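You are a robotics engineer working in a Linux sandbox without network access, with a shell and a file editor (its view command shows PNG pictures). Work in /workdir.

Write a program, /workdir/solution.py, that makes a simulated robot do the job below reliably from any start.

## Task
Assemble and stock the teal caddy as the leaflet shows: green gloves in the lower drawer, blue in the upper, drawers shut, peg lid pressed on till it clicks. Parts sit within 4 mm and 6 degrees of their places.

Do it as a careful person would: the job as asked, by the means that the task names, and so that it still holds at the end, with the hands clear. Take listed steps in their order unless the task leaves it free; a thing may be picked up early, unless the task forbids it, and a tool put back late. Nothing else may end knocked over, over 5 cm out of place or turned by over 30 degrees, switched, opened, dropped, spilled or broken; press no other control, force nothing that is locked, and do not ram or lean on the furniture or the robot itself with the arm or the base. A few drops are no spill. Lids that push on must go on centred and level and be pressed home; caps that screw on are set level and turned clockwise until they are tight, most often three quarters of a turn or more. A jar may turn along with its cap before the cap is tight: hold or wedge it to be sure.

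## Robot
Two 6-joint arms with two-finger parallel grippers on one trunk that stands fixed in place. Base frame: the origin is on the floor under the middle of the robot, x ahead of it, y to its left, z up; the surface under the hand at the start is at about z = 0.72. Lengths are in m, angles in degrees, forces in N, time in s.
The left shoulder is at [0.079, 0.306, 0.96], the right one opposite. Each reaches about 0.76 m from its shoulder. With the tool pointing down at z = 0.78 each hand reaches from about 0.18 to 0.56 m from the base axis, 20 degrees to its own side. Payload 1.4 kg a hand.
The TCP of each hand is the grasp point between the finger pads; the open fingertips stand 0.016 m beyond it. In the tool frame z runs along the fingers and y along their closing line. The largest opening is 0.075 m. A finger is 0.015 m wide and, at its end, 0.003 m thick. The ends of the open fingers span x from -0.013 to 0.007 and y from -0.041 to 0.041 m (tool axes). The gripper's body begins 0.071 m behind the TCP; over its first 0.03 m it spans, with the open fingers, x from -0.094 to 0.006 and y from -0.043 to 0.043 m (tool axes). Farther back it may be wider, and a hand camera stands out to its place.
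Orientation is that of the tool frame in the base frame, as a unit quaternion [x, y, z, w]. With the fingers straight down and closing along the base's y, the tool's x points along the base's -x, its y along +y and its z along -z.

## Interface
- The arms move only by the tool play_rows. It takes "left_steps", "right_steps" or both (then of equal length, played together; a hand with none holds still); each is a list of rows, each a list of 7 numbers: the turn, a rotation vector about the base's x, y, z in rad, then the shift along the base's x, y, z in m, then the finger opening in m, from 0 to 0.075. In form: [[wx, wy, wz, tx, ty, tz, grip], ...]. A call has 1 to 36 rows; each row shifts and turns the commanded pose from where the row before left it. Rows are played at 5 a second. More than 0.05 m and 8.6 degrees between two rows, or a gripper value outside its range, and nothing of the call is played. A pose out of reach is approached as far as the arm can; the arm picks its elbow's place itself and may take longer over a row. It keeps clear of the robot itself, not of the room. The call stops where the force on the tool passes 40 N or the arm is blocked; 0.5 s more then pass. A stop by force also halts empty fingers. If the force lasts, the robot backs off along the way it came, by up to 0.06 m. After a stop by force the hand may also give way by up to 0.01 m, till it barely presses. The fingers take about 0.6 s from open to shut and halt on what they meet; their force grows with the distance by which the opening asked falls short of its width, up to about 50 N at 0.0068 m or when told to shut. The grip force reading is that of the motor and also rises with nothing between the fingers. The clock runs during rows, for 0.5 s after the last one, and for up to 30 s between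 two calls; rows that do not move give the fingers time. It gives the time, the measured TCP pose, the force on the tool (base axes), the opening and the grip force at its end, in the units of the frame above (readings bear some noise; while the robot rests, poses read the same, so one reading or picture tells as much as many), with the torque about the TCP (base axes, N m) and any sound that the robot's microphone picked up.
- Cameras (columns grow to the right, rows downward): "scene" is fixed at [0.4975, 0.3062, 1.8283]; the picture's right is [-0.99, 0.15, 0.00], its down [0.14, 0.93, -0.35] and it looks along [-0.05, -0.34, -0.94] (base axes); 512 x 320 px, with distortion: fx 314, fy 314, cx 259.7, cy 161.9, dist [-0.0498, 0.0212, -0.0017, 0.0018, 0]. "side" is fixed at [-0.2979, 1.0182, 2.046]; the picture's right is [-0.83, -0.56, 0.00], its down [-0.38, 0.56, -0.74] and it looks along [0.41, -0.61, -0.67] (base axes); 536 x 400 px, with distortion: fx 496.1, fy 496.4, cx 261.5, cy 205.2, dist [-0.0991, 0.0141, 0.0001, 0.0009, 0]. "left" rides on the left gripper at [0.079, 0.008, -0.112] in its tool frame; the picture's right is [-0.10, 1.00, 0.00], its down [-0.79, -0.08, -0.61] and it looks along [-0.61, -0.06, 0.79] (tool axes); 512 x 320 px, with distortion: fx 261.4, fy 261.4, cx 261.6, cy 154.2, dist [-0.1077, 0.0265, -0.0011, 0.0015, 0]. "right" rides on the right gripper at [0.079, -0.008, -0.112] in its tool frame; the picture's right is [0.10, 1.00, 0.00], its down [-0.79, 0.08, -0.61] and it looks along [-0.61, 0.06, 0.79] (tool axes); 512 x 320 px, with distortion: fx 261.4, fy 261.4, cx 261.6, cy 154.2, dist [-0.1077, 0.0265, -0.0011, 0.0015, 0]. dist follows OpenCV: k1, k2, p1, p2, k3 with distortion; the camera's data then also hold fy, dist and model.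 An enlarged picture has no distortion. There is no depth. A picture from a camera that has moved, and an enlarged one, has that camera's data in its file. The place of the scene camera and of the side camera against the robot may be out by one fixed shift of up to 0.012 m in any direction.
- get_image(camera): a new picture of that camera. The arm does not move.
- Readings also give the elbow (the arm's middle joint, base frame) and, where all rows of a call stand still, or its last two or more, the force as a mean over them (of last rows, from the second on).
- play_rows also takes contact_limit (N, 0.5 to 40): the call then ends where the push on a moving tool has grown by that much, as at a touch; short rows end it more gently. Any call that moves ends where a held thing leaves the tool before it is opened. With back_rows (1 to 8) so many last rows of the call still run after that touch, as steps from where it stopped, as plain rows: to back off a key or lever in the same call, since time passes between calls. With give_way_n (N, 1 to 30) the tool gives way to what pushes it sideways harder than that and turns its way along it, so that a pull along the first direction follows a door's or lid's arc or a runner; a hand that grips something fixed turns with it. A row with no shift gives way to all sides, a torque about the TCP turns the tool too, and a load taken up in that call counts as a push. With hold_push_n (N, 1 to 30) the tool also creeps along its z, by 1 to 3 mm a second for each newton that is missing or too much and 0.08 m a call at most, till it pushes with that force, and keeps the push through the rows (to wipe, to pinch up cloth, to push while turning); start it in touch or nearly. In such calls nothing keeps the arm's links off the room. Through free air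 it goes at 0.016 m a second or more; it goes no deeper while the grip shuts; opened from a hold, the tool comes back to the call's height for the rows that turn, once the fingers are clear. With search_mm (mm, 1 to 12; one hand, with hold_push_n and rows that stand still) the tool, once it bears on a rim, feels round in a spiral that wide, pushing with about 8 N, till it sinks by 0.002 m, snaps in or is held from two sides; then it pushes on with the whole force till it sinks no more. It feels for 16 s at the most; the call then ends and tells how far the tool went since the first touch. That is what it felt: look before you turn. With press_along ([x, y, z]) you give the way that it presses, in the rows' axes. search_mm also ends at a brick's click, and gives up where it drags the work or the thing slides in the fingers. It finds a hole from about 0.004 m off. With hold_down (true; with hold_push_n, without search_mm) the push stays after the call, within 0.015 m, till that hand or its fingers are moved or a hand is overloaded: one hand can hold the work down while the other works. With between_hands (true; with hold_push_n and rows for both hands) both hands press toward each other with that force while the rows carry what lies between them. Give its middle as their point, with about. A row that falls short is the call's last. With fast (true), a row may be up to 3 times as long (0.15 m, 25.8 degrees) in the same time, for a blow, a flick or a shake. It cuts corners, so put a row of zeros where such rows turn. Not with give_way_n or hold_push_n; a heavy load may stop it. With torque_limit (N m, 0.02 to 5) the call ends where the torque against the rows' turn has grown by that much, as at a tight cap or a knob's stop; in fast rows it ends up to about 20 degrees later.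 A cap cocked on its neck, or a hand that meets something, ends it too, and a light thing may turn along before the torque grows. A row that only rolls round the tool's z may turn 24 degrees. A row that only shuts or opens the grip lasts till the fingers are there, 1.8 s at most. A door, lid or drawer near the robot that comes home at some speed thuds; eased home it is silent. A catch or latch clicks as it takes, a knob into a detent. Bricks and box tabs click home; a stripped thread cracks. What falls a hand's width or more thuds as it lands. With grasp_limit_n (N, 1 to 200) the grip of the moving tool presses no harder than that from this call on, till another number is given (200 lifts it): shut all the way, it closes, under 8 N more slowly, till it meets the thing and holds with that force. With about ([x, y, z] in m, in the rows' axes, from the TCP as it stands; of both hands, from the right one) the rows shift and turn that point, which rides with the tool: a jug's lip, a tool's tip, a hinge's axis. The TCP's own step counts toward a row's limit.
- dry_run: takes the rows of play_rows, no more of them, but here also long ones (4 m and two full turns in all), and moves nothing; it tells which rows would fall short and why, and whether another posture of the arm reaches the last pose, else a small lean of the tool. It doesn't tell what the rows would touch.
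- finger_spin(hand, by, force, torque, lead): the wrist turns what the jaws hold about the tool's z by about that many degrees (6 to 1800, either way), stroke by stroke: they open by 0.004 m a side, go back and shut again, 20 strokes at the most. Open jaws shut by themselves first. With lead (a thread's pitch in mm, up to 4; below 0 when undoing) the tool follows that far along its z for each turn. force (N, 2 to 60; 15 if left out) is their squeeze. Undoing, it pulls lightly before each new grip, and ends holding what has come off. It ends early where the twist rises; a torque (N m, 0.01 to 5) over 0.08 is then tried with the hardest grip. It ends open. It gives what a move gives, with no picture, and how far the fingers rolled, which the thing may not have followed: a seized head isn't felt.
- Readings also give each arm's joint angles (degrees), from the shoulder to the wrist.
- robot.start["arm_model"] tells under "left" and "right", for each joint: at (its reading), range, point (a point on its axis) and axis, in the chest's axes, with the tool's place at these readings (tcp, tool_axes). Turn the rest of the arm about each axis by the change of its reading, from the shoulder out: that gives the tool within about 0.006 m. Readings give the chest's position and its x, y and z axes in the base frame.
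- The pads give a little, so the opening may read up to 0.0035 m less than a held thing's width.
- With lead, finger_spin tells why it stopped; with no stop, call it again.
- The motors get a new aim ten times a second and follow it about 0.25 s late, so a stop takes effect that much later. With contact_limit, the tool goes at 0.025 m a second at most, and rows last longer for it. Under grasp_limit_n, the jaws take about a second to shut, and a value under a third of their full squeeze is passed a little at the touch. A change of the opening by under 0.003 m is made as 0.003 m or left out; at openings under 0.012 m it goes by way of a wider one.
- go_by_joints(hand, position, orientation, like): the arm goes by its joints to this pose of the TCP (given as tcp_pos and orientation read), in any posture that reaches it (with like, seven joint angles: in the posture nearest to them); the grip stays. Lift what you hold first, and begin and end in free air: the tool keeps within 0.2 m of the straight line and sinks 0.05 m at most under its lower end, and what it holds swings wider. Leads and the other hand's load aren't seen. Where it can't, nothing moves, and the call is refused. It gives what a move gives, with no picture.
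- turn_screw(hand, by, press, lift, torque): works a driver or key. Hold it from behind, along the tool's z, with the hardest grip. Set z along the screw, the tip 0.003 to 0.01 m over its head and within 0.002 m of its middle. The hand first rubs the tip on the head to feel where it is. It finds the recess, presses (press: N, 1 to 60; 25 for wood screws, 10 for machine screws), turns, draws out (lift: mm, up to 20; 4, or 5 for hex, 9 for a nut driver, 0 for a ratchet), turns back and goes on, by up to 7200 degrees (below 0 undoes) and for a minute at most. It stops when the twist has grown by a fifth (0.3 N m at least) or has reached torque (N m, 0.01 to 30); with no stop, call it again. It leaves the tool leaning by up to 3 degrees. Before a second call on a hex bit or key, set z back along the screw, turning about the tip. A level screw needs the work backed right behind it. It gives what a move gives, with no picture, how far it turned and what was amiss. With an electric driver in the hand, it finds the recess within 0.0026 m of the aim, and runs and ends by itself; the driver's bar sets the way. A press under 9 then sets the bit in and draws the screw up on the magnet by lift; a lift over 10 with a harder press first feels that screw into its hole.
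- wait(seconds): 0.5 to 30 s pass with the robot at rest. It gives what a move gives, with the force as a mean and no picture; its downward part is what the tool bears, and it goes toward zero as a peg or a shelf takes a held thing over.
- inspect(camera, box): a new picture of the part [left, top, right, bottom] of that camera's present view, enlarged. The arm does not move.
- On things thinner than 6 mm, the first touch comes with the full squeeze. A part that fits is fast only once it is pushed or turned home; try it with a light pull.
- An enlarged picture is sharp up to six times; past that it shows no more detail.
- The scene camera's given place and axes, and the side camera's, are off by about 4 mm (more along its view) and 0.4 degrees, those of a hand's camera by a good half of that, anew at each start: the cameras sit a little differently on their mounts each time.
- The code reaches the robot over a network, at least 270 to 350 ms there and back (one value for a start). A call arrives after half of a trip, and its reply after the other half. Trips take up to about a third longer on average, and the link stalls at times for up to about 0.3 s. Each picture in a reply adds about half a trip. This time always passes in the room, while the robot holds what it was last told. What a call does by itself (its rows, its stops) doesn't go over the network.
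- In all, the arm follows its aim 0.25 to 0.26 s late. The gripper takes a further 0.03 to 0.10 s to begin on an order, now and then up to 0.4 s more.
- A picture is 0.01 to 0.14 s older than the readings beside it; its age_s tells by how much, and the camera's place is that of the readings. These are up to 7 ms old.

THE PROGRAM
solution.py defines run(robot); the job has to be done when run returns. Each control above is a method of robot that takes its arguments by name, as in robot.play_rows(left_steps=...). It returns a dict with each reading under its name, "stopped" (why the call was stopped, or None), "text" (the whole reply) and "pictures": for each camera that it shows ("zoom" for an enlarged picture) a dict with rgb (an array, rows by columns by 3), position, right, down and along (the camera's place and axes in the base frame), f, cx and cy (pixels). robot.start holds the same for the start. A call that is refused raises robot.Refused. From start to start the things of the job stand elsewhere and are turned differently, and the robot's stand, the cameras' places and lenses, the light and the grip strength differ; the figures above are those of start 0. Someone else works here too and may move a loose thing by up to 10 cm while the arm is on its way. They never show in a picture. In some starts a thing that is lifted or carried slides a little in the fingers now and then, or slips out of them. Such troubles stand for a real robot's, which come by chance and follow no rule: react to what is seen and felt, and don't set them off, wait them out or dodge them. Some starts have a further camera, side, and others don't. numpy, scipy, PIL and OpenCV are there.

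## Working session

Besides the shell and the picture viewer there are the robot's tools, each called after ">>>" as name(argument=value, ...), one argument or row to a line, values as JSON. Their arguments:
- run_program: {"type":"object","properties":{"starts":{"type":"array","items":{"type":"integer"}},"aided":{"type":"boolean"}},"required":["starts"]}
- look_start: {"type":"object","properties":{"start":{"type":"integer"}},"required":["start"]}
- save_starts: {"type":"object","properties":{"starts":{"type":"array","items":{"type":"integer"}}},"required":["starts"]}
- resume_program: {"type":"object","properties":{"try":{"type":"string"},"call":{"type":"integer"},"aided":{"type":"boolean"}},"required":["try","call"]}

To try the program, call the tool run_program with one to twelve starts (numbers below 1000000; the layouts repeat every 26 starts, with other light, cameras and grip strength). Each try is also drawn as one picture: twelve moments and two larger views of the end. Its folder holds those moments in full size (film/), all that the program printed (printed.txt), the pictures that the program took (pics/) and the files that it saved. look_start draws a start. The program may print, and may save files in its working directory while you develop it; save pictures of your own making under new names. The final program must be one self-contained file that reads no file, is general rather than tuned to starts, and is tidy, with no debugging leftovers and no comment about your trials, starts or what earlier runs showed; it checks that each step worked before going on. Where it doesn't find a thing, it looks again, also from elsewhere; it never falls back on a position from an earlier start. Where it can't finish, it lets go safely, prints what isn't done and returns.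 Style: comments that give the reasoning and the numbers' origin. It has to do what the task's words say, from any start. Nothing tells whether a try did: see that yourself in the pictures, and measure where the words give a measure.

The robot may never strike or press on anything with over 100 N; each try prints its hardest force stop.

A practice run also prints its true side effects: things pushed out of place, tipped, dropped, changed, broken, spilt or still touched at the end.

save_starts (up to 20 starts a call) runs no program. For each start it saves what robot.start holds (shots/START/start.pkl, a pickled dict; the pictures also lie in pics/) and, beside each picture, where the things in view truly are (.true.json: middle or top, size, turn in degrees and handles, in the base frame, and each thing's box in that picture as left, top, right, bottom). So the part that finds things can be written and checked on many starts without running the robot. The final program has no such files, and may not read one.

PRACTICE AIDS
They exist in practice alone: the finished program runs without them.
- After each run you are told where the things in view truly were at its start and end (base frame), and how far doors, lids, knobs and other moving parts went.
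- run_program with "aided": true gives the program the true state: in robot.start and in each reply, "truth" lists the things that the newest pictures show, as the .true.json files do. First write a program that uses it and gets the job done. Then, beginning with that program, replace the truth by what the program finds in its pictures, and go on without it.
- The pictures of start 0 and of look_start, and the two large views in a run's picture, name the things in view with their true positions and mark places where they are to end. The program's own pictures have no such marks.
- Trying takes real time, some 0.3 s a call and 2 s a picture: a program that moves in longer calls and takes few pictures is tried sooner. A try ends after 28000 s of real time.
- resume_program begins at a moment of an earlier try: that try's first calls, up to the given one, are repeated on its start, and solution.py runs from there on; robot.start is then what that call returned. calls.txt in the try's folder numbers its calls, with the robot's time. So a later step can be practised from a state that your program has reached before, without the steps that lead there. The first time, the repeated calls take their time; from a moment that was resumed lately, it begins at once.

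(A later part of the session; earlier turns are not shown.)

```bash
cd /workdir && cat src/arm.py src/plan.py
```

```text
# ---------------------------------------------------------------- an arm

class Joints(Node):
    """The arm from its foot to its tool. Its errors: each joint's zero, and how far each yields under its load."""

    def __init__(self, chain, foot):
        super().__init__(np.eye(4), foot)
        self.chain, self.home, self.error = chain, foot.local.copy(), np.zeros(12)
        self.read(chain.at)

    def load(self, q):
        """Gravity's torque on the joints (N m) for rough link masses; only its pattern over postures matters."""
        T, P, A = self.chain.links(q)
        places = np.array([P[1], (P[1] + P[2]) / 2, (P[2] + P[3]) / 2, P[3], P[5], apply(T, [-0.04, 0, -0.11])])
        weights = np.outer([0, 1.3, 1.0, 0.45, 0.35, 0.7], [0, 0, -9.81])
        return np.array([np.cross(places[i:] - P[i], weights[i:]).sum(0) @ A[i] for i in range(6)])

    def read(self, q):
        self.q, self.torque = q, self.load(q)
        self.restore(self.error)

    def state(self):
        return self.error

    def restore(self, state):
        self.error = state
        T, self.points, self.axes = self.chain.links(self.q + self.offsets(self.torque))
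        self.local = inv(self.home) @ T

    def offsets(self, torque):
        return self.error[:6] + self.error[6:] * torque

    def nudge(self, change):
        self.restore(self.error + change)

    def slopes(self):
        J = adjoint(self.parent.world() @ inv(self.home)) @ np.c_[np.cross(self.points, self.axes), self.axes].T
        return np.c_[J, J * self.torque]


def between(A, B, share):
    return pose(rot(share * rotvec(B[:3, :3] @ A[:3, :3].T)) @ A[:3, :3], A[:3, 3] + share * (B[:3, 3] - A[:3, 3]))


def line(A, B, pace):
    """Poses from A (left out) to B, at most pace mm apart; a degree counts as 4 mm, about the hand's length."""
    mm, degrees = apart(A, B)
    n = max(1, math.ceil(max(mm, 4 * degrees) / pace))
    return [between(A, B, (k + 1) / n) for k in range(n)]


class Arm:
    """Moves one hand to true poses, through what is believed about its errors."""

    # Half the dead zone that friction gives each joint, from the lag between command and reading.
    PLAY = np.radians([0.12, 0.22, 0.22, 0.2, 0.2, 0.12])
    # What the joints' errors leave unexplained; it changes with the posture.
    DRIFT = spreads(1.0, 0.2)
    # The motors' torque for each radian that a joint is held back (N m), from force readings against a fixed thing.
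    STIFFNESS = np.array([80, 80, 80, 10, 10, 10])
    # The force is reckoned from the motors' torque, which tells nothing along an arm that is nearly straight.
    STRAIGHTEST = math.radians(14)
    # Each joint's zero may be some degrees off, and its sag some tenths of a degree for each N m.
    DOUBT = np.radians([2.5] * 6 + [0.01, 0.1, 0.3, 0.5, 0.5, 0.01])
    OPEN = 0.075

    def __init__(self, robot, belief, hand):
        self.robot, self.belief, self.hand, self.side = robot, belief, hand, 1 if hand == 'left' else -1
        start = robot.start
        self.chain = Chain(start['arm_model'][hand], pose(np.array(start['chest axes']).T, start['chest position']))
        self.mount = inv(self.chain.tool) @ camera_pose(start['pictures'][hand])
        self.foot = belief.add(Node(pose(None, self.chain.point[0])), spreads(5, 0.4))
        self.joints = belief.add(Joints(self.chain, self.foot), self.DOUBT)
        self.tool = belief.add(Node(np.eye(4), self.joints, hand_shape(self.OPEN), 0.0007), self.DRIFT)
        self.camera = belief.add(Node(self.mount, self.tool), spreads(2.5, 0.25))
        self.view = Picture(start['pictures'][hand], self.camera)
        self.back = wrist_shape(1000 * self.mount[1, 3])
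        self.command, self.aim = self.chain.tool, self.chain.at
        self.way, self.bias = np.zeros(6), np.zeros(6)
        self.opening = self.grip = self.OPEN
        self.held = self.source = self.width = self.reply = None
        self.parked, self.heard = False, ''
        self.skins = {}

    def skin(self, opening):
        """Points all over the hand at this opening."""
        key = round(opening, 3)
        if key not in self.skins:
            self.skins[key] = np.vstack([skin(hand_shape(key)[1:] + self.back[1:], 0.005),
                                         skin(hand_shape(key)[:1] + self.back[:1], 0.012)])
        return self.skins[key]

    def bones(self, T):
        """Points along the arm and the hand's camera with the tool at T."""
        P = self.chain.links(self.chain.inverse(T)[0][0])[1]
        joints = np.vstack([P[[1, 2, 3, 5]], apply(T, [(-0.04, 0, -0.09), (0, 0, -0.02), self.mount[:3, 3]])])
        return np.vstack([np.linspace(a, b, 6) for a, b in zip(joints, joints[1:])])

    def note(self, T):
        """Takes in a reading of the tool's pose."""
        q = self.chain.inverse(T)[0][0]
        moved = np.linalg.norm(q - self.joints.q)
        self.joints.read(q)
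        if moved > 0.003:
            kept, slot = math.exp(-moved / 0.6), self.tool.slot
            self.tool.local = between(np.eye(4), self.tool.local, kept)
            self.belief.P[slot] *= kept
            self.belief.P[:, slot] *= kept
            self.belief.loosen(self.tool, np.hypot(self.DRIFT * math.sqrt(1 - kept ** 2), spreads(0.25, 0.04)))

    def picture(self, points=None):
        """The camera's whole view, or the part round these points enlarged."""
        if points is None:
            data = self.robot.get_image(camera=self.hand)['pictures'][self.hand]
        else:
            data = self.robot.inspect(camera=self.hand, box=self.view.box_round(points))['pictures']['zoom']
        self.note(camera_pose(data) @ inv(self.mount))
        return Picture(data, self.camera)

    def solve(self, poses, exact=True):
        """The joint readings at which the tool truly has these poses, and how much farther the elbow could stretch there."""
        least = self.STRAIGHTEST + max(self.joints.offsets(self.joints.torque)[2], 0)
        q, bend = self.chain.inverse(self.joints.home @ inv(self.foot.local) @ np.array(poses) @ inv(self.tool.local), least)
        torques = np.array([self.joints.load(each) for each in q]) if exact else self.joints.torque
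        return q - self.joints.offsets(torques), bend - least

    def ease(self, poses):
        """0 where a pose is barely reached, 1 where elbow, joint ranges and trunk leave plenty of room."""
        q, spare = self.solve(poses, False)
        margin = np.minimum(q - self.chain.range[:, 0], self.chain.range[:, 1] - q).min(1)
        # The robot keeps the hand's camera clear of its shoulders and the beam under them; these limits are dry_run's.
        x, _, z = self.chain.carry(q, self.mount[:3, 3]).T
        ahead = x - np.interp(z, (0.9, 0.95, 1.0, 1.05), (0.197, 0.16, 0.16, 0.05))
        return np.min([np.degrees(spare) / 28, (np.degrees(margin) - 2) / 12, ahead / 0.015], 0, initial=1)

    def follow(self, angles, free=True, **options):
        """Plays rows that lead the joints through these readings. Only in free air is the lag learnt."""
        rows = []
        for q in np.clip(angles, *(self.chain.range + (0.015, -0.015)).T):
            self.way = np.clip(self.way + 2 * (q - self.aim) / self.PLAY, -1, 1)
            self.aim = q
            goal = self.chain.forward(q + self.bias + self.PLAY * self.way)
            for T in line(self.command, goal, 34):
                rows.append([*rotvec(T[:3, :3] @ self.command[:3, :3].T), *(T[:3, 3] - self.command[:3, 3]), self.grip])
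                self.command = T
        for first in range(0, len(rows), 36):
            amiss = self.play(rows[first:first + 36], **options)
            if amiss:
                return amiss
        if free:
            self.bias += 0.8 * np.clip(self.aim - self.joints.q, -0.02, 0.02)
            self.aim = self.joints.q
        return None

    def play(self, rows, **options):
        """Tells why the rows were stopped or fell short, if they did."""
        try:
            self.reply = self.robot.play_rows(**{self.hand + '_steps': np.array(rows, float).tolist()}, **options)
            amiss = self.reply['stopped'] or next((self.reply[key] for key in self.reply if 'out of reach' in key), None)
        except self.robot.Refused as refusal:
            self.reply, amiss = self.robot.wait(seconds=0.5), str(refusal)
        self.heard += self.reply.get('heard') or ''
        reading = pose(Rotation.from_quat(self.reply[self.hand + '_orientation']).as_matrix(), self.reply[self.hand + '_tcp_pos'])
        self.note(reading)
        self.opening = self.reply[self.hand + '_opening']
        self.tool.solids = hand_shape(self.opening)
        tell(self)  #dev
        if amiss:
            # The robot goes on from the pose that it got to.
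            self.command, self.aim, self.way = reading, self.joints.q, np.zeros(6)
        return amiss

    def move(self, *goals, pace=10, **options):
        """Straight from goal to goal, pace mm a row."""
        poses, self.parked = [self.tool.world()], False
        for goal in goals:
            poses += line(poses[-1], goal, pace)
        return self.follow(self.solve(poses[1:])[0], **options)

    def settle(self, goal, within, tries=3):
        """Moves till the tool is within so many mm of the goal, as far as friction lets it."""
        for _ in range(tries):
            mm, degrees = apart(self.tool.world(), goal)
            if max(mm, 2 * degrees) < within or self.move(goal, pace=4):
                break

    def haul(self, goal):
        """Moves a load that drags. The lag that it causes is learnt, and forgotten at the end to leave no strain."""
        bias = self.bias.copy()
        self.settle(goal, 2.0, 4)
        self.bias = bias
        self.follow([self.joints.q], free=False)

    def press(self, force):
        """Pushes on what the tool touches with this force (N, base axes), and eases off again.

        The wrist is eight times softer than the elbow, so a straight command would push sideways as well.
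        """
        q = self.joints.q
        T, points, axes = self.chain.links(q)
        lag = np.cross(axes, T[:3, 3] - points) @ force / self.STIFFNESS
        self.follow([q + share * lag for share in np.sin(np.linspace(0, math.pi, 21)[1:]) ** 2], free=False)

    def set_grip(self, opening, **options):
        self.grip = float(np.clip(opening, 0, self.OPEN))
        self.play([[0] * 6 + [self.grip]] * 2, **options)

    def is_holding(self):
        """The pads give, so the opening reads up to 3.5 mm less than a held part is wide."""
        return max(self.width - 0.0045, 0.001) < self.opening < self.width + 0.003

    def release(self):
        """Openings under 12 mm are only reached by way of a wider one."""
        self.set_grip(max(self.width + 0.007, 0.013))


# ---------------------------------------------------------------- room for the hand, and choice of grasp

class Relief:
    """The height of everything on the tray in 1 mm cells, also grown by several gaps.

    A pose that clears it can be reached and left straight from above.
    """

    GAPS = (0, 2, 4, 7, 14)

    def __init__(self, things, tray):
        self.origin, self.shape = tray.world()[:2, 3] - (0.45, 0.65), (900, 1300)
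        self.height = np.full(self.shape, TRAY_Z, np.float32)
        for T, solids in [(tray.world(), SHAPES['beyond'])] + [(t.world(), t.solids) for t in things]:
            for s in solids:
                self.add(T, s)
        self.grown = {}

    def add(self, T, solid):
        V = apply(T, solid.corners)
        cells = np.clip(np.round((V[:, :2] - self.origin) * 1000), 0, np.array(self.shape) - 1).astype(np.int32)
        low = cells.min(0)
        mask = np.zeros(cells.max(0) - low + 1, np.uint8)
        cv2.fillConvexPoly(mask, cv2.convexHull(np.ascontiguousarray((cells - low)[:, ::-1])), 1)
        ij = np.argwhere(mask) + low
        N = solid.normals @ T[:3, :3].T
        offsets, up = solid.offsets + N @ T[:3, 3], N[:, 2] > 0.3
        z = ((offsets[up] - (ij / 1000 + self.origin) @ N[up, :2].T) / N[up, 2]).min(1, initial=V[:, 2].max())
        self.height[tuple(ij.T)] = np.maximum(self.height[tuple(ij.T)], z)

    def rise(self, poses, points, gap):
        """How far each pose of these points has to rise to keep this gap (mm); below 0 where it has more."""
        if gap not in self.grown:
            disc = cv2.getStructuringElement(cv2.MORPH_ELLIPSE, (2 * gap + 1,) * 2)
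            self.grown[gap] = cv2.dilate(self.height, disc) + np.float32(gap / 1000)
        poses, points, rises = np.array(poses, np.float32), points.astype(np.float32), [np.zeros(0)]
        for first in range(0, len(poses), 100):
            T = poses[first:first + 100]
            X = T[:, :3, :3] @ points.T + T[:, :3, 3:]
            i, j = (np.clip(((X[:, k] - np.float32(self.origin[k])) * 1000 + 0.5).astype(np.int32), 0, self.shape[k] - 1)
                    for k in (0, 1))
            rises.append((self.grown[gap][i, j] - X[:, 2]).max(1))
        return np.concatenate(rises)

    def room(self, poses, points):
        """A mark for the gap that each pose keeps: below 0 where it collides, 1 from 7 mm on."""
        marks, left = np.full(len(poses), -1.0), np.arange(len(poses))
        for gap, mark in zip(self.GAPS, (0.1, 0.55, 0.9, 1.0)):
            left = left[self.rise(poses[left], points, gap) < 0]
            marks[left] = mark
        return marks


def pinches(width, azimuths, tilts, places, cost=lambda *place: 0.0):
    """Grasps of an upright part: the tool's pose in the part's frame, the width (m) and a cost.

    The places are the TCP's (forward, up) in mm. A steep tool sees more, so lean costs a little.
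    """
    return [(turn(z=azimuth) @ shift(x, 0, z) @ aim(0, tilt), width / 1000, tilt / 400 + cost(x, z))
            for x, z in places for azimuth in azimuths for tilt in tilts]


ALL_ROUND, EITHER_END, TILTS = range(0, 360, 10), (0, 180), range(10, 61, 5)
GRASPS = dict(
    long=pinches(4, [0], TILTS, [(x, 55) for x in range(-55, 1, 5)], lambda x, z: abs(x) / 500),
    short=pinches(4, [0], TILTS, [(x, 42) for x in range(-25, 6, 10)], lambda x, z: abs(x + 5) / 300),
    drawer=pinches(9.4, [0], TILTS, itertools.product((-90, -92, -94, -96), (26, 29, 32)), lambda x, z: (z - x) / 100),
    green=pinches(55, EITHER_END, TILTS, itertools.product((-45, -35, -25), (18, 22)), lambda x, z: (z - x) / 500),
    lid=pinches(22, ALL_ROUND, TILTS, [(0, 33)]),
    tape=pinches(49, ALL_ROUND, TILTS, [(0, 19)]),
    red=pinches(56, EITHER_END, TILTS, [(-3, 68), (-3, 74)], lambda x, z: z / 200),
    pink=pinches(22, ALL_ROUND, TILTS, [(0, 106)]),
    brown=pinches(19, ALL_ROUND, TILTS, [(0, 74)]),
    yellow=pinches(39, ALL_ROUND, TILTS, [(0, 74)]),
    purple=pinches(34, ALL_ROUND, TILTS, [(0, 68)]),
    caddy=[(shift(0, 26.5, 0) @ G, width, cost) for G, width, cost in
           pinches(3, [0], TILTS, [(x, 96) for x in range(-60, 1, 15)], lambda x, z: abs(x) / 300)])
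GRASPS['blue'] = GRASPS['green']


def approach_opening(width):
    """9 mm to spare on either side, as far as the hand opens."""
    return min(width + 0.018, Arm.OPEN)


def worth(*marks):
    """The worst mark decides; the others break ties."""
    return np.min(marks, 0) + 0.1 * np.sum(marks, 0)


class Choice:
    """The grasps by which one arm can pick a part up where it is now."""

    def __init__(self, arm, part, relief):
        self.arm, self.part = arm, part
        G, widths, costs = (np.array(column) for column in zip(*GRASPS[part.kind]))
        picks = part.world() @ G
        marks = np.minimum(arm.ease(picks), arm.ease(shift(0, 0, 60) @ picks))
        rooms = np.full(len(G), -1.0)
        for width in set(widths):
            i = np.flatnonzero((marks > 0) & (widths == width))
            rooms[i] = relief.room(picks[i], arm.skin(approach_opening(width)))
        good = rooms > 0
        self.grasps, self.widths, self.costs = G[good], widths[good], costs[good] - costs.min()
        self.eases, self.rooms = marks[good], rooms[good]

    def placings(self, ways):
        """For each way (poses that the part goes through) and each grasp: the tool's poses, and the ease of the worst."""
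        tools = np.array(ways)[:, None] @ self.grasps[None, :, None]
        return tools, self.arm.ease(tools).reshape(tools.shape[:3]).min(2)

    def best(self, ways, costs, relief):
        """The best pair of way and grasp, as (worth, way's index, grasp, width)."""
        best = (-9.0, None, None, None)
        if not len(self.grasps):
            return best
        tools, eases = self.placings(ways)
        costs = np.add.outer(costs, self.costs)
        hoped = worth(*np.broadcast_arrays(eases, self.eases, self.rooms, 1.0)) - costs
        for k in np.argsort(-hoped, None)[:3000]:
            i, j = np.unravel_index(k, hoped.shape)
            if hoped[i, j] <= best[0]:
                break
            room = relief.room(tools[i, j], self.arm.skin(self.widths[j] + 0.005)).min()
            value = worth(eases[i, j], self.eases[j], self.rooms[j], room) - costs[i, j]
            if min(room, eases[i, j]) > 0 and value > best[0]:
                best = (value, i, self.grasps[j], self.widths[j])
        return best
```

```bash
cd /workdir && cat src/vision.py src/belief.py
```

```text
# ---------------------------------------------------------------- pictures and the edges in them

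def camera_pose(data):
    R = Rotation.from_matrix(np.array([data['right'], data['down'], data['along']], float).T).as_matrix()
    return pose(R, data['position'])


def tones(rgb):
    """Log brightness and two log colour ratios: light and colour cast only shift these."""
    L = np.log(np.maximum(rgb, 0) + 12.0)
    return np.stack([L.mean(-1), L[..., 0] - L[..., 1], L[..., 2] - L[..., 1]], -1)


def detail(rgb):
    """Tones less their mean over a few pixels: rims, edges and patches of colour stay, soft shadows go."""
    tone = tones(rgb).astype(np.float32)
    return tone - np.dstack([cv2.GaussianBlur(tone[..., k], (0, 0), px) for k, px in enumerate((3, 8, 8))])


def shade(colour, normal):
    """Light comes from above: an upright face shows about 0.6 as bright as a level one."""
    return colour * (0.6 + 0.4 * normal[..., 2:])


def is_clear(step):
    """Whether a step in tone is large enough for its sign to hold in any light."""
    return np.abs(step).max(-1, initial=0) > 0.25


def likeness(change, step):
    """How well a measured change of tone fits an expected step, from 0 to 1."""
    hue = (step[..., 1:] ** 2).sum(-1)
    by_hue = (change[..., 1:] * step[..., 1:]).sum(-1) / np.maximum(0.35 * hue, 1e-6)
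    by_light = np.where(is_clear(step), change[..., 0] * np.sign(step[..., 0]) / 0.12,
                        np.minimum(np.abs(change[..., 0]) / 0.2, 0.5))
    colourless = np.clip(1.5 - np.hypot(change[..., 1], change[..., 2]) / 0.3, 0.1, 1)
    return np.clip(np.where(hue > 0.09, by_hue, colourless * np.minimum(by_light, 1)), 0, 1)


class Picture:
    """One picture with its lens; the camera's place is a node of the belief, so that it can be fitted."""

    def __init__(self, data, node):
        self.node = node
        self.raw = data  #dev
        self.rgb = cv2.GaussianBlur(np.asarray(data['rgb'], np.float32), (0, 0), 0.8)
        self.size = np.array(self.rgb.shape[1::-1])
        self.f = np.array([data['f'], data.get('fy', data['f'])])
        self.centre = np.array([data['cx'], data['cy']])
        self.dist = np.array(data.get('dist', np.zeros(5)), float)
        self.changes, self.maps = {}, {}
        self.unclaimed = np.ones(self.rgb.shape[:2], np.float32)

    def lens(self, X):
        """Pixels of points in the camera's frame."""
        flat = X[..., :2] / np.maximum(X[..., 2:], 1e-3)
        if not self.dist.any():
            return flat * self.f + self.centre
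        x, y = flat.T
        k1, k2, p1, p2, k3 = self.dist
        r2 = np.minimum(x * x + y * y, 2.5)
        s = 1 + r2 * (k1 + r2 * (k2 + r2 * k3))
        bent = [x * s + 2 * p1 * x * y + p2 * (r2 + 2 * x * x), y * s + p1 * (r2 + 2 * y * y) + 2 * p2 * x * y]
        return np.array(bent).T * self.f + self.centre

    def project(self, X):
        return self.lens(apply(inv(self.node.world()), X))

    def rays(self, uv):
        """Unit rays through pixels of a picture without distortion."""
        rays = np.c_[(uv - self.centre) / self.f, np.ones(len(uv))] @ self.node.world()[:3, :3].T
        return rays / np.linalg.norm(rays, axis=1)[:, None]

    def inside(self, uv, margin):
        return ((uv > margin) & (uv < self.size - 1 - margin)).all(-1)

    def shows(self, thing):
        """False where a thing surely lies outside the picture."""
        X = apply(inv(self.node.world()) @ thing.world(), thing.corners())
        uv = self.lens(X)
        return X[:, 2].max() > 0 and (uv.max(0) > 0).all() and (uv.min(0) < self.size).all()

    def box_round(self, X):
        """The part of the picture that holds these points, for an enlargement of five times at the most."""
        uv = np.clip(self.project(X), 0, self.size)
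        half = self.size / 2 * np.clip((np.ptp(uv, axis=0) / self.size).max(), 0.2, 1)
        middle = np.clip((uv.min(0) + uv.max(0)) / 2, half, self.size - half)
        return np.r_[middle - half, middle + half].astype(int).tolist()

    def at(self, uv):
        return cv2.remap(self.rgb, np.asarray(uv, np.float32), None, cv2.INTER_LINEAR, borderMode=cv2.BORDER_REPLICATE)

    def edge_marks(self, uv, step, normal, slack):
        """How well an edge with about this step and direction fits near these pixels, within slack times two."""
        way = int(round(math.atan2(normal[1], normal[0]) * 8 / math.pi)) % 16
        kind = np.r_[0, np.round(step[1:] * 3) / 3] if np.hypot(*step[1:]) > 0.3 else np.r_[np.sign(step[0]), 0, 0]
        if way >= 8:
            way, kind = way - 8, -kind
        if way not in self.changes:
            grid = np.dstack(np.meshgrid(*(np.arange(0, n, 2) for n in self.size)))
            across = 1.5 * np.array([math.cos(way * math.pi / 8), math.sin(way * math.pi / 8)])
            self.changes[way] = tones(self.at(grid + across)) - tones(self.at(grid - across))
        key = (way, slack, *kind)
        if key not in self.maps:
            fits = (255 * likeness(0.6 * self.changes[way], kind.astype(np.float32))).astype(np.uint8)
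            wide = cv2.dilate(fits, cv2.getStructuringElement(cv2.MORPH_ELLIPSE, (2 * slack + 1,) * 2))
            self.maps[key] = cv2.blur(wide, (3, 3))
        u, v = np.clip(uv + 1, 0, self.size - 1).astype(int).T
        return self.maps[key][v // 2, u // 2] * self.unclaimed[v, u] / 255


def cast(eye, rays, things):
    """What unit rays from the eye meet first: its distance, colour and normal, and the thing's index."""
    with np.errstate(divide='ignore', invalid='ignore'):
        depth = np.where(rays[:, 2] < 0, (TRAY_Z - 0.006 - eye[2]) / rays[:, 2], np.inf)
        colour = np.tile(np.array(TABLE, float), (len(rays), 1))
        normal = np.tile([0.0, 0.0, 1.0], (len(rays), 1))
        which = np.full(len(rays), -1)
        for k, thing in enumerate(things):
            T = thing.world()
            origin, D = apply(inv(T), eye), rays @ T[:3, :3]
            balls = np.array([s.ball for s in thing.solids])
            middles = balls[:, :3] - origin
            passing = np.maximum(middles @ D.T, 0) ** 2 > ((middles ** 2).sum(1) - balls[:, 3] ** 2)[:, None]
            for j in np.flatnonzero(passing.any(1)):
                s, near = thing.solids[j], np.flatnonzero(passing[j])
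                slope = s.normals @ D[near].T
                t = (s.offsets - s.normals @ origin)[:, None] / slope
                enter = np.where(slope < 0, t, -np.inf)
                t0, t1 = enter.max(0), np.where(slope >= 0, t, np.inf).min(0)
                hit = (t0 < t1) & (t0 > 0) & (t0 < depth[near])
                i = near[hit]
                depth[i], colour[i], which[i] = t0[hit], s.colour, k
                normal[i] = s.normals[enter[:, hit].argmax(0)] @ T[:3, :3].T
    return depth, colour, normal, which


class Outline:
    """Points on those edges of a thing that a picture should show, with the step in tone across each."""

    def __init__(self, picture, thing, scene, spacing=6.0):
        self.picture, self.thing = picture, thing
        camera, T = picture.node.world(), thing.world()
        eye = camera[:3, 3]
        ends = []
        for s in thing.solids:
            facing = (s.normals @ apply(inv(T), eye) > s.offsets)[s.edge_faces]
            ends.append(s.edges[((facing[:, 0] != facing[:, 1]) | (facing.all(1) & s.crease)) & s.sharp])
        ends = np.concatenate(ends)
        span = np.linalg.norm(picture.project(apply(T, ends[:, 0])) - picture.project(apply(T, ends[:, 1])), axis=1)
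        # Edges shorter than the spacing get a point by turns.
        count = np.clip(np.floor(span / spacing + np.arange(len(span)) * 0.618 % 1), 0, 300).astype(int)
        edge = np.repeat(np.arange(len(ends)), count)
        share = (np.arange(len(edge)) - np.repeat(np.cumsum(count) - count, count) + 0.5) / count[edge]
        along = ends[edge, 1] - ends[edge, 0]
        P = ends[edge, 0] + share[:, None] * along
        X = apply(T, P)
        uv = picture.project(X)
        keep = picture.inside(uv, 4) & ((X - eye) @ camera[:3, 2] > 0.02)
        P, X, uv, along, edge = P[keep], X[keep], uv[keep], along[keep] @ T[:3, :3].T, edge[keep]
        unit = lambda v: v / np.maximum(np.linalg.norm(v, axis=1), 1e-12)[:, None]
        tangent = unit(picture.project(X + 1e-4 * unit(along)) - uv)
        rays, distance = unit(X - eye), np.linalg.norm(X - eye, axis=1)
        side = unit(np.cross(rays, along)) / picture.f[0]
        rays = np.array([rays + px * side for px in (0, -1.3, 1.3, -0.4, 0.4)])
        met = cast(eye, rays.reshape(-1, 3), [thing] + [t for t in scene if t is not thing])
        depth, colour, normal, which = (a.reshape((5, len(P)) + a.shape[1:]) for a in met)
        # Two rays to each side, since a thin rim blends with its wall.
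        shaded = shade(colour, normal)
        step = tones((shaded[2] + shaded[4]) / 2) - tones((shaded[1] + shaded[3]) / 2)
        folded = (normal[1] * normal[2]).sum(1) < 0.9
        depth = np.minimum(depth, 9)
        jumps = np.abs(depth[1] - depth[2]) > 0.008
        # Inside corners lie in soft shadow, so a step in brightness alone can't be counted on there.
        hollow = ~jumps & (((depth[1, :, None] * rays[1] - depth[2, :, None] * rays[2]) * normal[2]).sum(1) > 1e-5)
        step[hollow, 0] = np.clip(step[hollow, 0], -0.2, 0.2)
        unhidden = (depth[0] > distance - 0.0005) & (np.minimum(depth[1], depth[2]) > distance - 0.03)
        keep = unhidden & (folded | jumps | (np.abs(step).max(1, initial=0) > 0.1)) & (which[1:3] == 0).any(0)
        self.points, self.uv, self.step, self.tangent = P[keep], uv[keep], step[keep], tangent[keep]
        self.normal = self.tangent @ np.array([[0.0, 1.0], [-1.0, 0.0]])
        self.clear = is_clear(self.step)
        # All points of an edge share its error in the model, so together they count as one measurement of it.
        self.shared = np.bincount(edge[keep])[edge[keep]] * (thing.blur * picture.f[0] / distance[keep]) ** 2

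    def measure(self, reach):
        """Looks this many pixels to both sides of each point for steps like the expected one."""
        offsets = np.arange(-reach - 2, reach + 3.0)
        line = self.uv[:, None] + offsets[:, None] * self.normal[:, None]
        profile = sum(self.picture.at(line + k * self.tangent[:, None]) for k in (-2, -1, 0, 1, 2)) / 5
        slope = np.linalg.norm(profile[:, 2:] - profile[:, :-2], axis=2)
        before, here, after = slope[:, :-2], slope[:, 1:-1], slope[:, 2:]
        peak = (here >= before) & (here > after) & self.picture.inside(line[:, 2:-2], 1)
        tone = tones(profile)
        self.found = offsets[2:-2] + peak * 0.5 * (before - after) / np.minimum(before - 2 * here + after, -1e-6)
        self.quality = peak * likeness(tone[:, 4:] - tone[:, :-4], self.step[:, None]) * here / (here + 6.0)

    def match(self, spread):
        """Each point's distance (px) to its likeliest step, and the weight that this deserves."""
        moved = ((self.picture.project(apply(self.thing.world(), self.points)) - self.uv) * self.normal).sum(1)
        gap = self.found - moved[:, None]
        weight = self.quality / (1 + (gap / spread) ** 2) ** 2
        best = np.arange(len(gap)), weight.argmax(1)
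        return gap[best], weight[best]

    def slopes(self):
        """How far each point moves across its edge (px) with a twist of the thing about the base's origin."""
        camera = self.picture.node.world()
        X = apply(self.thing.world(), self.points)
        C = apply(inv(camera), X)
        n = self.normal * self.picture.f
        g = (np.c_[n, -(n * C[:, :2]).sum(1) / C[:, 2]] / C[:, 2:]) @ camera[:3, :3].T
        return np.c_[g, np.cross(X, g)]

    def hits(self):
        """For each clear edge point, how surely it lies on a fitting step."""
        return np.minimum(self.match(2.0)[1][self.clear] / 0.4, 1)


# ---------------------------------------------------------------- what is believed about places

def spreads(mm, degrees):
    """Standard deviations of a twist, from those along and about the three axes."""
    return np.r_[np.broadcast_to(mm, 3) / 1000.0, np.radians(np.broadcast_to(degrees, 3))]


class Node:
    """A frame that hangs on a parent frame, or on the base. Its error is a twist in its own axes."""

    def __init__(self, local, parent=None, solids=(), blur=0.0005):
        self.local, self.parent, self.solids, self.blur = local, parent, list(solids), blur
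        self.slot = None

    def world(self):
        return self.local if self.parent is None else self.parent.world() @ self.local

    def corners(self):
        return np.vstack([s.corners for s in self.solids])

    def state(self):
        return self.local, self.parent

    def restore(self, state):
        self.local, self.parent = state

    def nudge(self, change):
        self.local = nudged(self.local, change)

    def slopes(self):
        return adjoint(self.world())


class Belief:
    """The nodes with the joint covariance of their errors: an iterated Kalman filter whose measurements are edges."""

    def __init__(self):
        self.nodes, self.P = [], np.zeros((0, 0))

    def add(self, node, spread):
        node.slot = slice(len(self.P), len(self.P) + len(spread))
        self.nodes.append(node)
        self.P = np.pad(self.P, (0, len(spread)))
        self.loosen(node, spread)
        return node

    def loosen(self, node, spread, frame=None):
        """Adds doubt about a node, along its own axes or those of a frame given in them."""
        root = np.diag(spread) if frame is None else adjoint(frame) * spread
        self.P[node.slot, node.slot] += root @ root.T

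    def put(self, node, local, parent, spread, frame=None):
        """Sets a node's place anew, whatever was believed of it before."""
        node.local, node.parent = local, parent
        self.P[node.slot], self.P[:, node.slot] = 0, 0
        self.loosen(node, spread, frame)

    def slopes(self, node):
        """The twist of the node about the base's origin for each error in the belief."""
        A = np.zeros((6, len(self.P)))
        while node is not None:
            A[:, node.slot] = node.slopes()
            node = node.parent
        return A

    def rehang(self, node, parent):
        """Gives a node another parent and leaves it where it is."""
        T = node.world()
        F = np.eye(len(self.P))
        F[node.slot] = adjoint(inv(T)) @ (self.slopes(node) - self.slopes(parent))
        node.local, node.parent = (T if parent is None else inv(parent.world()) @ T), parent
        self.P = F @ self.P @ F.T

    def nudge(self, change):
        for node in self.nodes:
            if np.abs(change[node.slot]).max() > 1e-6:
                node.nudge(change[node.slot])

    def save(self):
        return [node.state() for node in self.nodes], self.P.copy()

    def restore(self, saved):
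        for node, state in zip(self.nodes, saved[0]):
            node.restore(state)
        self.P = saved[1].copy()

    def outlines(self, pictures, things, scene):
        return [o for o in (Outline(p, t, scene) for p in pictures for t in things if p.shows(t)) if len(o.points) >= 4]

    def relative(self, outline):
        return self.slopes(outline.thing) - self.slopes(outline.picture.node)

    def doubts(self, outlines):
        """The belief's six main errors for these outlines, one spread each, and how many pixels each moves them."""
        root = np.linalg.cholesky(self.P)
        J = np.vstack([o.slopes() @ self.relative(o) for o in outlines]) @ root
        squares, ways = np.linalg.eigh(J.T @ J)
        # An edge shows only the part of a shift that runs across it: half of it, in the mean of squares.
        return ways.T[:-7:-1] @ root.T, np.sqrt(2 * np.abs(squares[:-7:-1]) / len(J)) + 1e-3

    def guesses(self, outlines, ways, sizes):
        """Draws many mixes of these errors, and gives a few different ones with which the outlines lie best on edges."""
        rng = np.random.default_rng(0)
        twists = {o: ways @ self.relative(o).T for o in outlines}
        probes = [(o, i) for o in outlines for i in np.flatnonzero(o.clear)]
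        probes = [probes[k] for k in rng.permutation(len(probes))[:160]]
        mixes = 1.4 * rng.normal(size=(8000, len(sizes)))
        for slack in 3, 2, 1:
            score = -0.4 * (mixes ** 2).sum(1)
            for k, (o, i) in enumerate(probes):
                X = apply(o.thing.world(), o.points[i])
                uv = o.picture.project(X + mixes @ (twists[o][:, :3] + np.cross(twists[o][:, 3:], X)))
                score += o.picture.edge_marks(uv, o.step[i], o.normal[i], slack)
                if k in (39, 79, len(probes) - 1):
                    kept = np.argsort(-score)[:len(score) // 3]
                    mixes, score = mixes[kept], score[kept]
            peaks = []
            while len(mixes) and len(peaks) < 4 * slack:
                peaks.append(mixes[0])
                mixes = mixes[np.linalg.norm((mixes - mixes[0]) * sizes, axis=1) > 5]
            mixes = np.repeat(peaks, 200, 0) + rng.normal(size=(200 * len(peaks), len(sizes))) * np.minimum(slack / sizes, 0.7)
        return np.array(peaks) @ ways

    def fit(self, pictures, things, scene, reaches, start=None):
        """Moves the nodes till the things' edges lie on those in the pictures; tells each thing's hits."""
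        prior = np.linalg.inv(self.P)
        total = np.zeros(len(prior)) if start is None else start.copy()
        self.nudge(total)
        for reach in reaches:
            outlines = self.outlines(pictures, things, scene)
            links = [self.relative(o) for o in outlines]
            for o in outlines:
                o.measure(reach)
            for spread in reach * np.array([0.8, 0.55, 0.4, 0.35]):
                H, b = prior.copy(), -prior @ total
                for o, A in zip(outlines, links):
                    gap, weight = o.match(spread)
                    J = o.slopes()
                    weighed = J.T * weight / (max(1.2, spread) ** 2 + o.shared)
                    H += A.T @ (weighed @ J) @ A
                    b += A.T @ (weighed @ gap)
                change = np.linalg.solve(H, b)
                self.nudge(change)
                total += change
        self.P = np.linalg.inv(H)
        self.P = (self.P + self.P.T) / 2
        return {t: np.concatenate([[]] + [o.hits() for o in outlines if o.thing is t]) for t in things}

    def register(self, pictures, things, scene):
        """Fits things as widely as the doubt about them calls for. A poor fit leaves the belief as it was."""
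        outlines = self.outlines(pictures, things, scene)
        if not outlines:
            return {}
        things = list(dict.fromkeys(o.thing for o in outlines))
        ways, sizes = self.doubts(outlines)
        saved = self.save()
        best = self.fit(pictures, things, scene, [r for r in (10, 5) if r < 4 * np.linalg.norm(sizes)] + [3]), self.save()
        # From more than a few pixels off a fit may settle on the wrong edges.
        if sizes[0] > 3 and support(*best[0].values()) < 0.75:
            self.restore(saved)
            for start in self.guesses(outlines, ways, sizes):
                hits = self.fit(pictures, things, scene, (6, 4, 3), start)
                if support(*hits.values()) > support(*best[0].values()) + 0.02:
                    best = hits, self.save()
                self.restore(saved)
        self.restore(best[1] if support(*best[0].values()) > SEEN else saved)
        return best[0]

    def reconsider(self, hits, doubts, pictures, things, scene):
        """Where things that show fit poorly, tries again with these further doubts, and keeps a clear gain."""
        before = np.concatenate([[]] + [hits.get(t, []) for t in things])
        if len(before) >= TELLING and support(before) < SURE:
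            saved = self.save()
            for doubt in doubts:
                self.loosen(*doubt)
            again = self.register(pictures, things, scene)
            note('  reconsider', getattr(things[0], 'kind', '') if len(things) == 1 else 'arms', support(before), support(*again.values()))  #dev
            if support(*again.values()) > max(support(before) + 0.12, SURE):
                hits.update(again)
            else:
                self.restore(saved)


# Right fits find 0.6 to 0.9 of their edge points, wrong ones mostly under 0.4.
SEEN, SURE = 0.45, 0.58
# With fewer edge points than this in view, a thing counts as hidden.
TELLING = 20


def support(*hits):
    """The share of expected edge points that were found; a handful of points proves little."""
    return float(sum(np.sum(h) for h in hits) / (sum(len(h) for h in hits) + 4))


def candidates(picture, thing, scene, places, stances):
    """Tries a thing at all these places (4 mm apart) in all these stances; gives the likeliest poses, best first."""
    camera = inv(picture.node.world())
    places = places[picture.inside(picture.project(places), 0)]
    if not len(places):
        return []
    middle = places[np.linalg.norm(places - places.mean(0), axis=1).argmin()]
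    slack = int(np.clip(round(0.001 * picture.f[0] / apply(camera, middle)[2]), 1, 3))
    found = []
    for stance in stances:
        model = Node(pose(None, middle) @ stance, None, thing.solids)
        o = Outline(picture, model, scene, 4.0)
        probes = np.random.default_rng(0).permutation(np.flatnonzero(o.clear))[:60]
        if len(probes) < 8:
            continue
        left, score = apply(camera, places), np.zeros(len(places))
        for k, i in enumerate(probes):
            uv = picture.lens(left + camera[:3, :3] @ apply(stance, o.points[i]))
            score += picture.edge_marks(uv, o.step[i], o.normal[i], slack)
            if k in (7, 19):
                best = np.argsort(-score)[:max(len(score) // 6, 50)]
                left, score = left[best], score[best]
        found += [(score[i] / len(probes), pose(None, apply(inv(camera), left[i])) @ stance)
                  for i in np.argsort(-score)[:12]]
    chosen = []
    for score, T in sorted(found, key=lambda pair: -pair[0]):
        if score > 0.3 and all(apart(T, other)[0] > 25 or apart(T, other)[1] > 25 for other in chosen):
            chosen.append(T)
            if len(chosen) == 5:
                break
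    return chosen


class Sighting:
    """A drawing of a thing near pose T, slid over an enlarged picture to where it fits best.

    From afar the white parts' edges run together; whole drawings still tell lid, drawer and divider apart.
    """

    def __init__(self, picture, thing, T, scene):
        self.picture, self.thing = picture, thing
        eye, corners = picture.node.world()[:3, 3], apply(T, thing.corners())
        uv = picture.project(corners)
        low, size = uv.min(0).astype(int) - 8, np.ptp(uv, axis=0).astype(int) + 16
        rays = picture.rays(low + np.dstack(np.meshgrid(*map(np.arange, size))).reshape(-1, 2))
        depth, colour, normal, which = cast(eye, rays, [Node(T, None, thing.solids)] + [t for t in scene if t is not thing])
        # Floors next to a wall lie in its soft shadow.
        colour[eye[2] + depth * rays[:, 2] < TRAY_Z + 0.009] *= 0.66
        self.mask = cv2.dilate((which == 0).astype(np.uint8).reshape(size[::-1]), np.ones((7, 7)))
        self.drawing = detail(cv2.GaussianBlur(shade(colour, normal).reshape(*size[::-1], 3), (0, 0), 1.1)) * self.mask[..., None]
        middle = low + (size - 1) / 2
        fits = cv2.matchTemplate(self.window(middle, 12), self.drawing, cv2.TM_CCORR)
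        self.middle = middle + cv2.minMaxLoc(fits)[3] - 12
        a, b = (ray * (corners[:, 2].max() - eye[2]) / ray[2] for ray in picture.rays(np.array([middle, self.middle])))
        self.pose = pose(None, b - a) @ T
        self.weigh()

    def window(self, middle, margin):
        size = tuple(n + 2 * margin for n in self.mask.shape[::-1])
        cut = lambda image: cv2.getRectSubPix(np.ascontiguousarray(image), size, tuple(middle))
        return np.dstack([cut(self.picture.detail[..., k]) for k in range(3)])

    def weigh(self):
        """How much of the picture's detail the drawing explains, and how alike the two are (1 at the most)."""
        a, b = self.drawing.ravel(), (self.window(self.middle, 0) * self.mask[..., None]).ravel()
        self.strength, self.likeness = a @ b / math.sqrt(a @ a + 1e-6), 2 * (a @ b) / (a @ a + b @ b + 1e-6)
        return self.strength

    def claim(self):
        """What belongs to a known thing is no evidence for another."""
        corner = self.middle - (np.array(self.mask.shape[::-1]) - 1) / 2
        free = 1 - cv2.warpAffine(self.mask, np.c_[np.eye(2), corner], tuple(self.picture.size.tolist()))
        self.picture.detail *= free[..., None]
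        self.picture.unclaimed *= free
```

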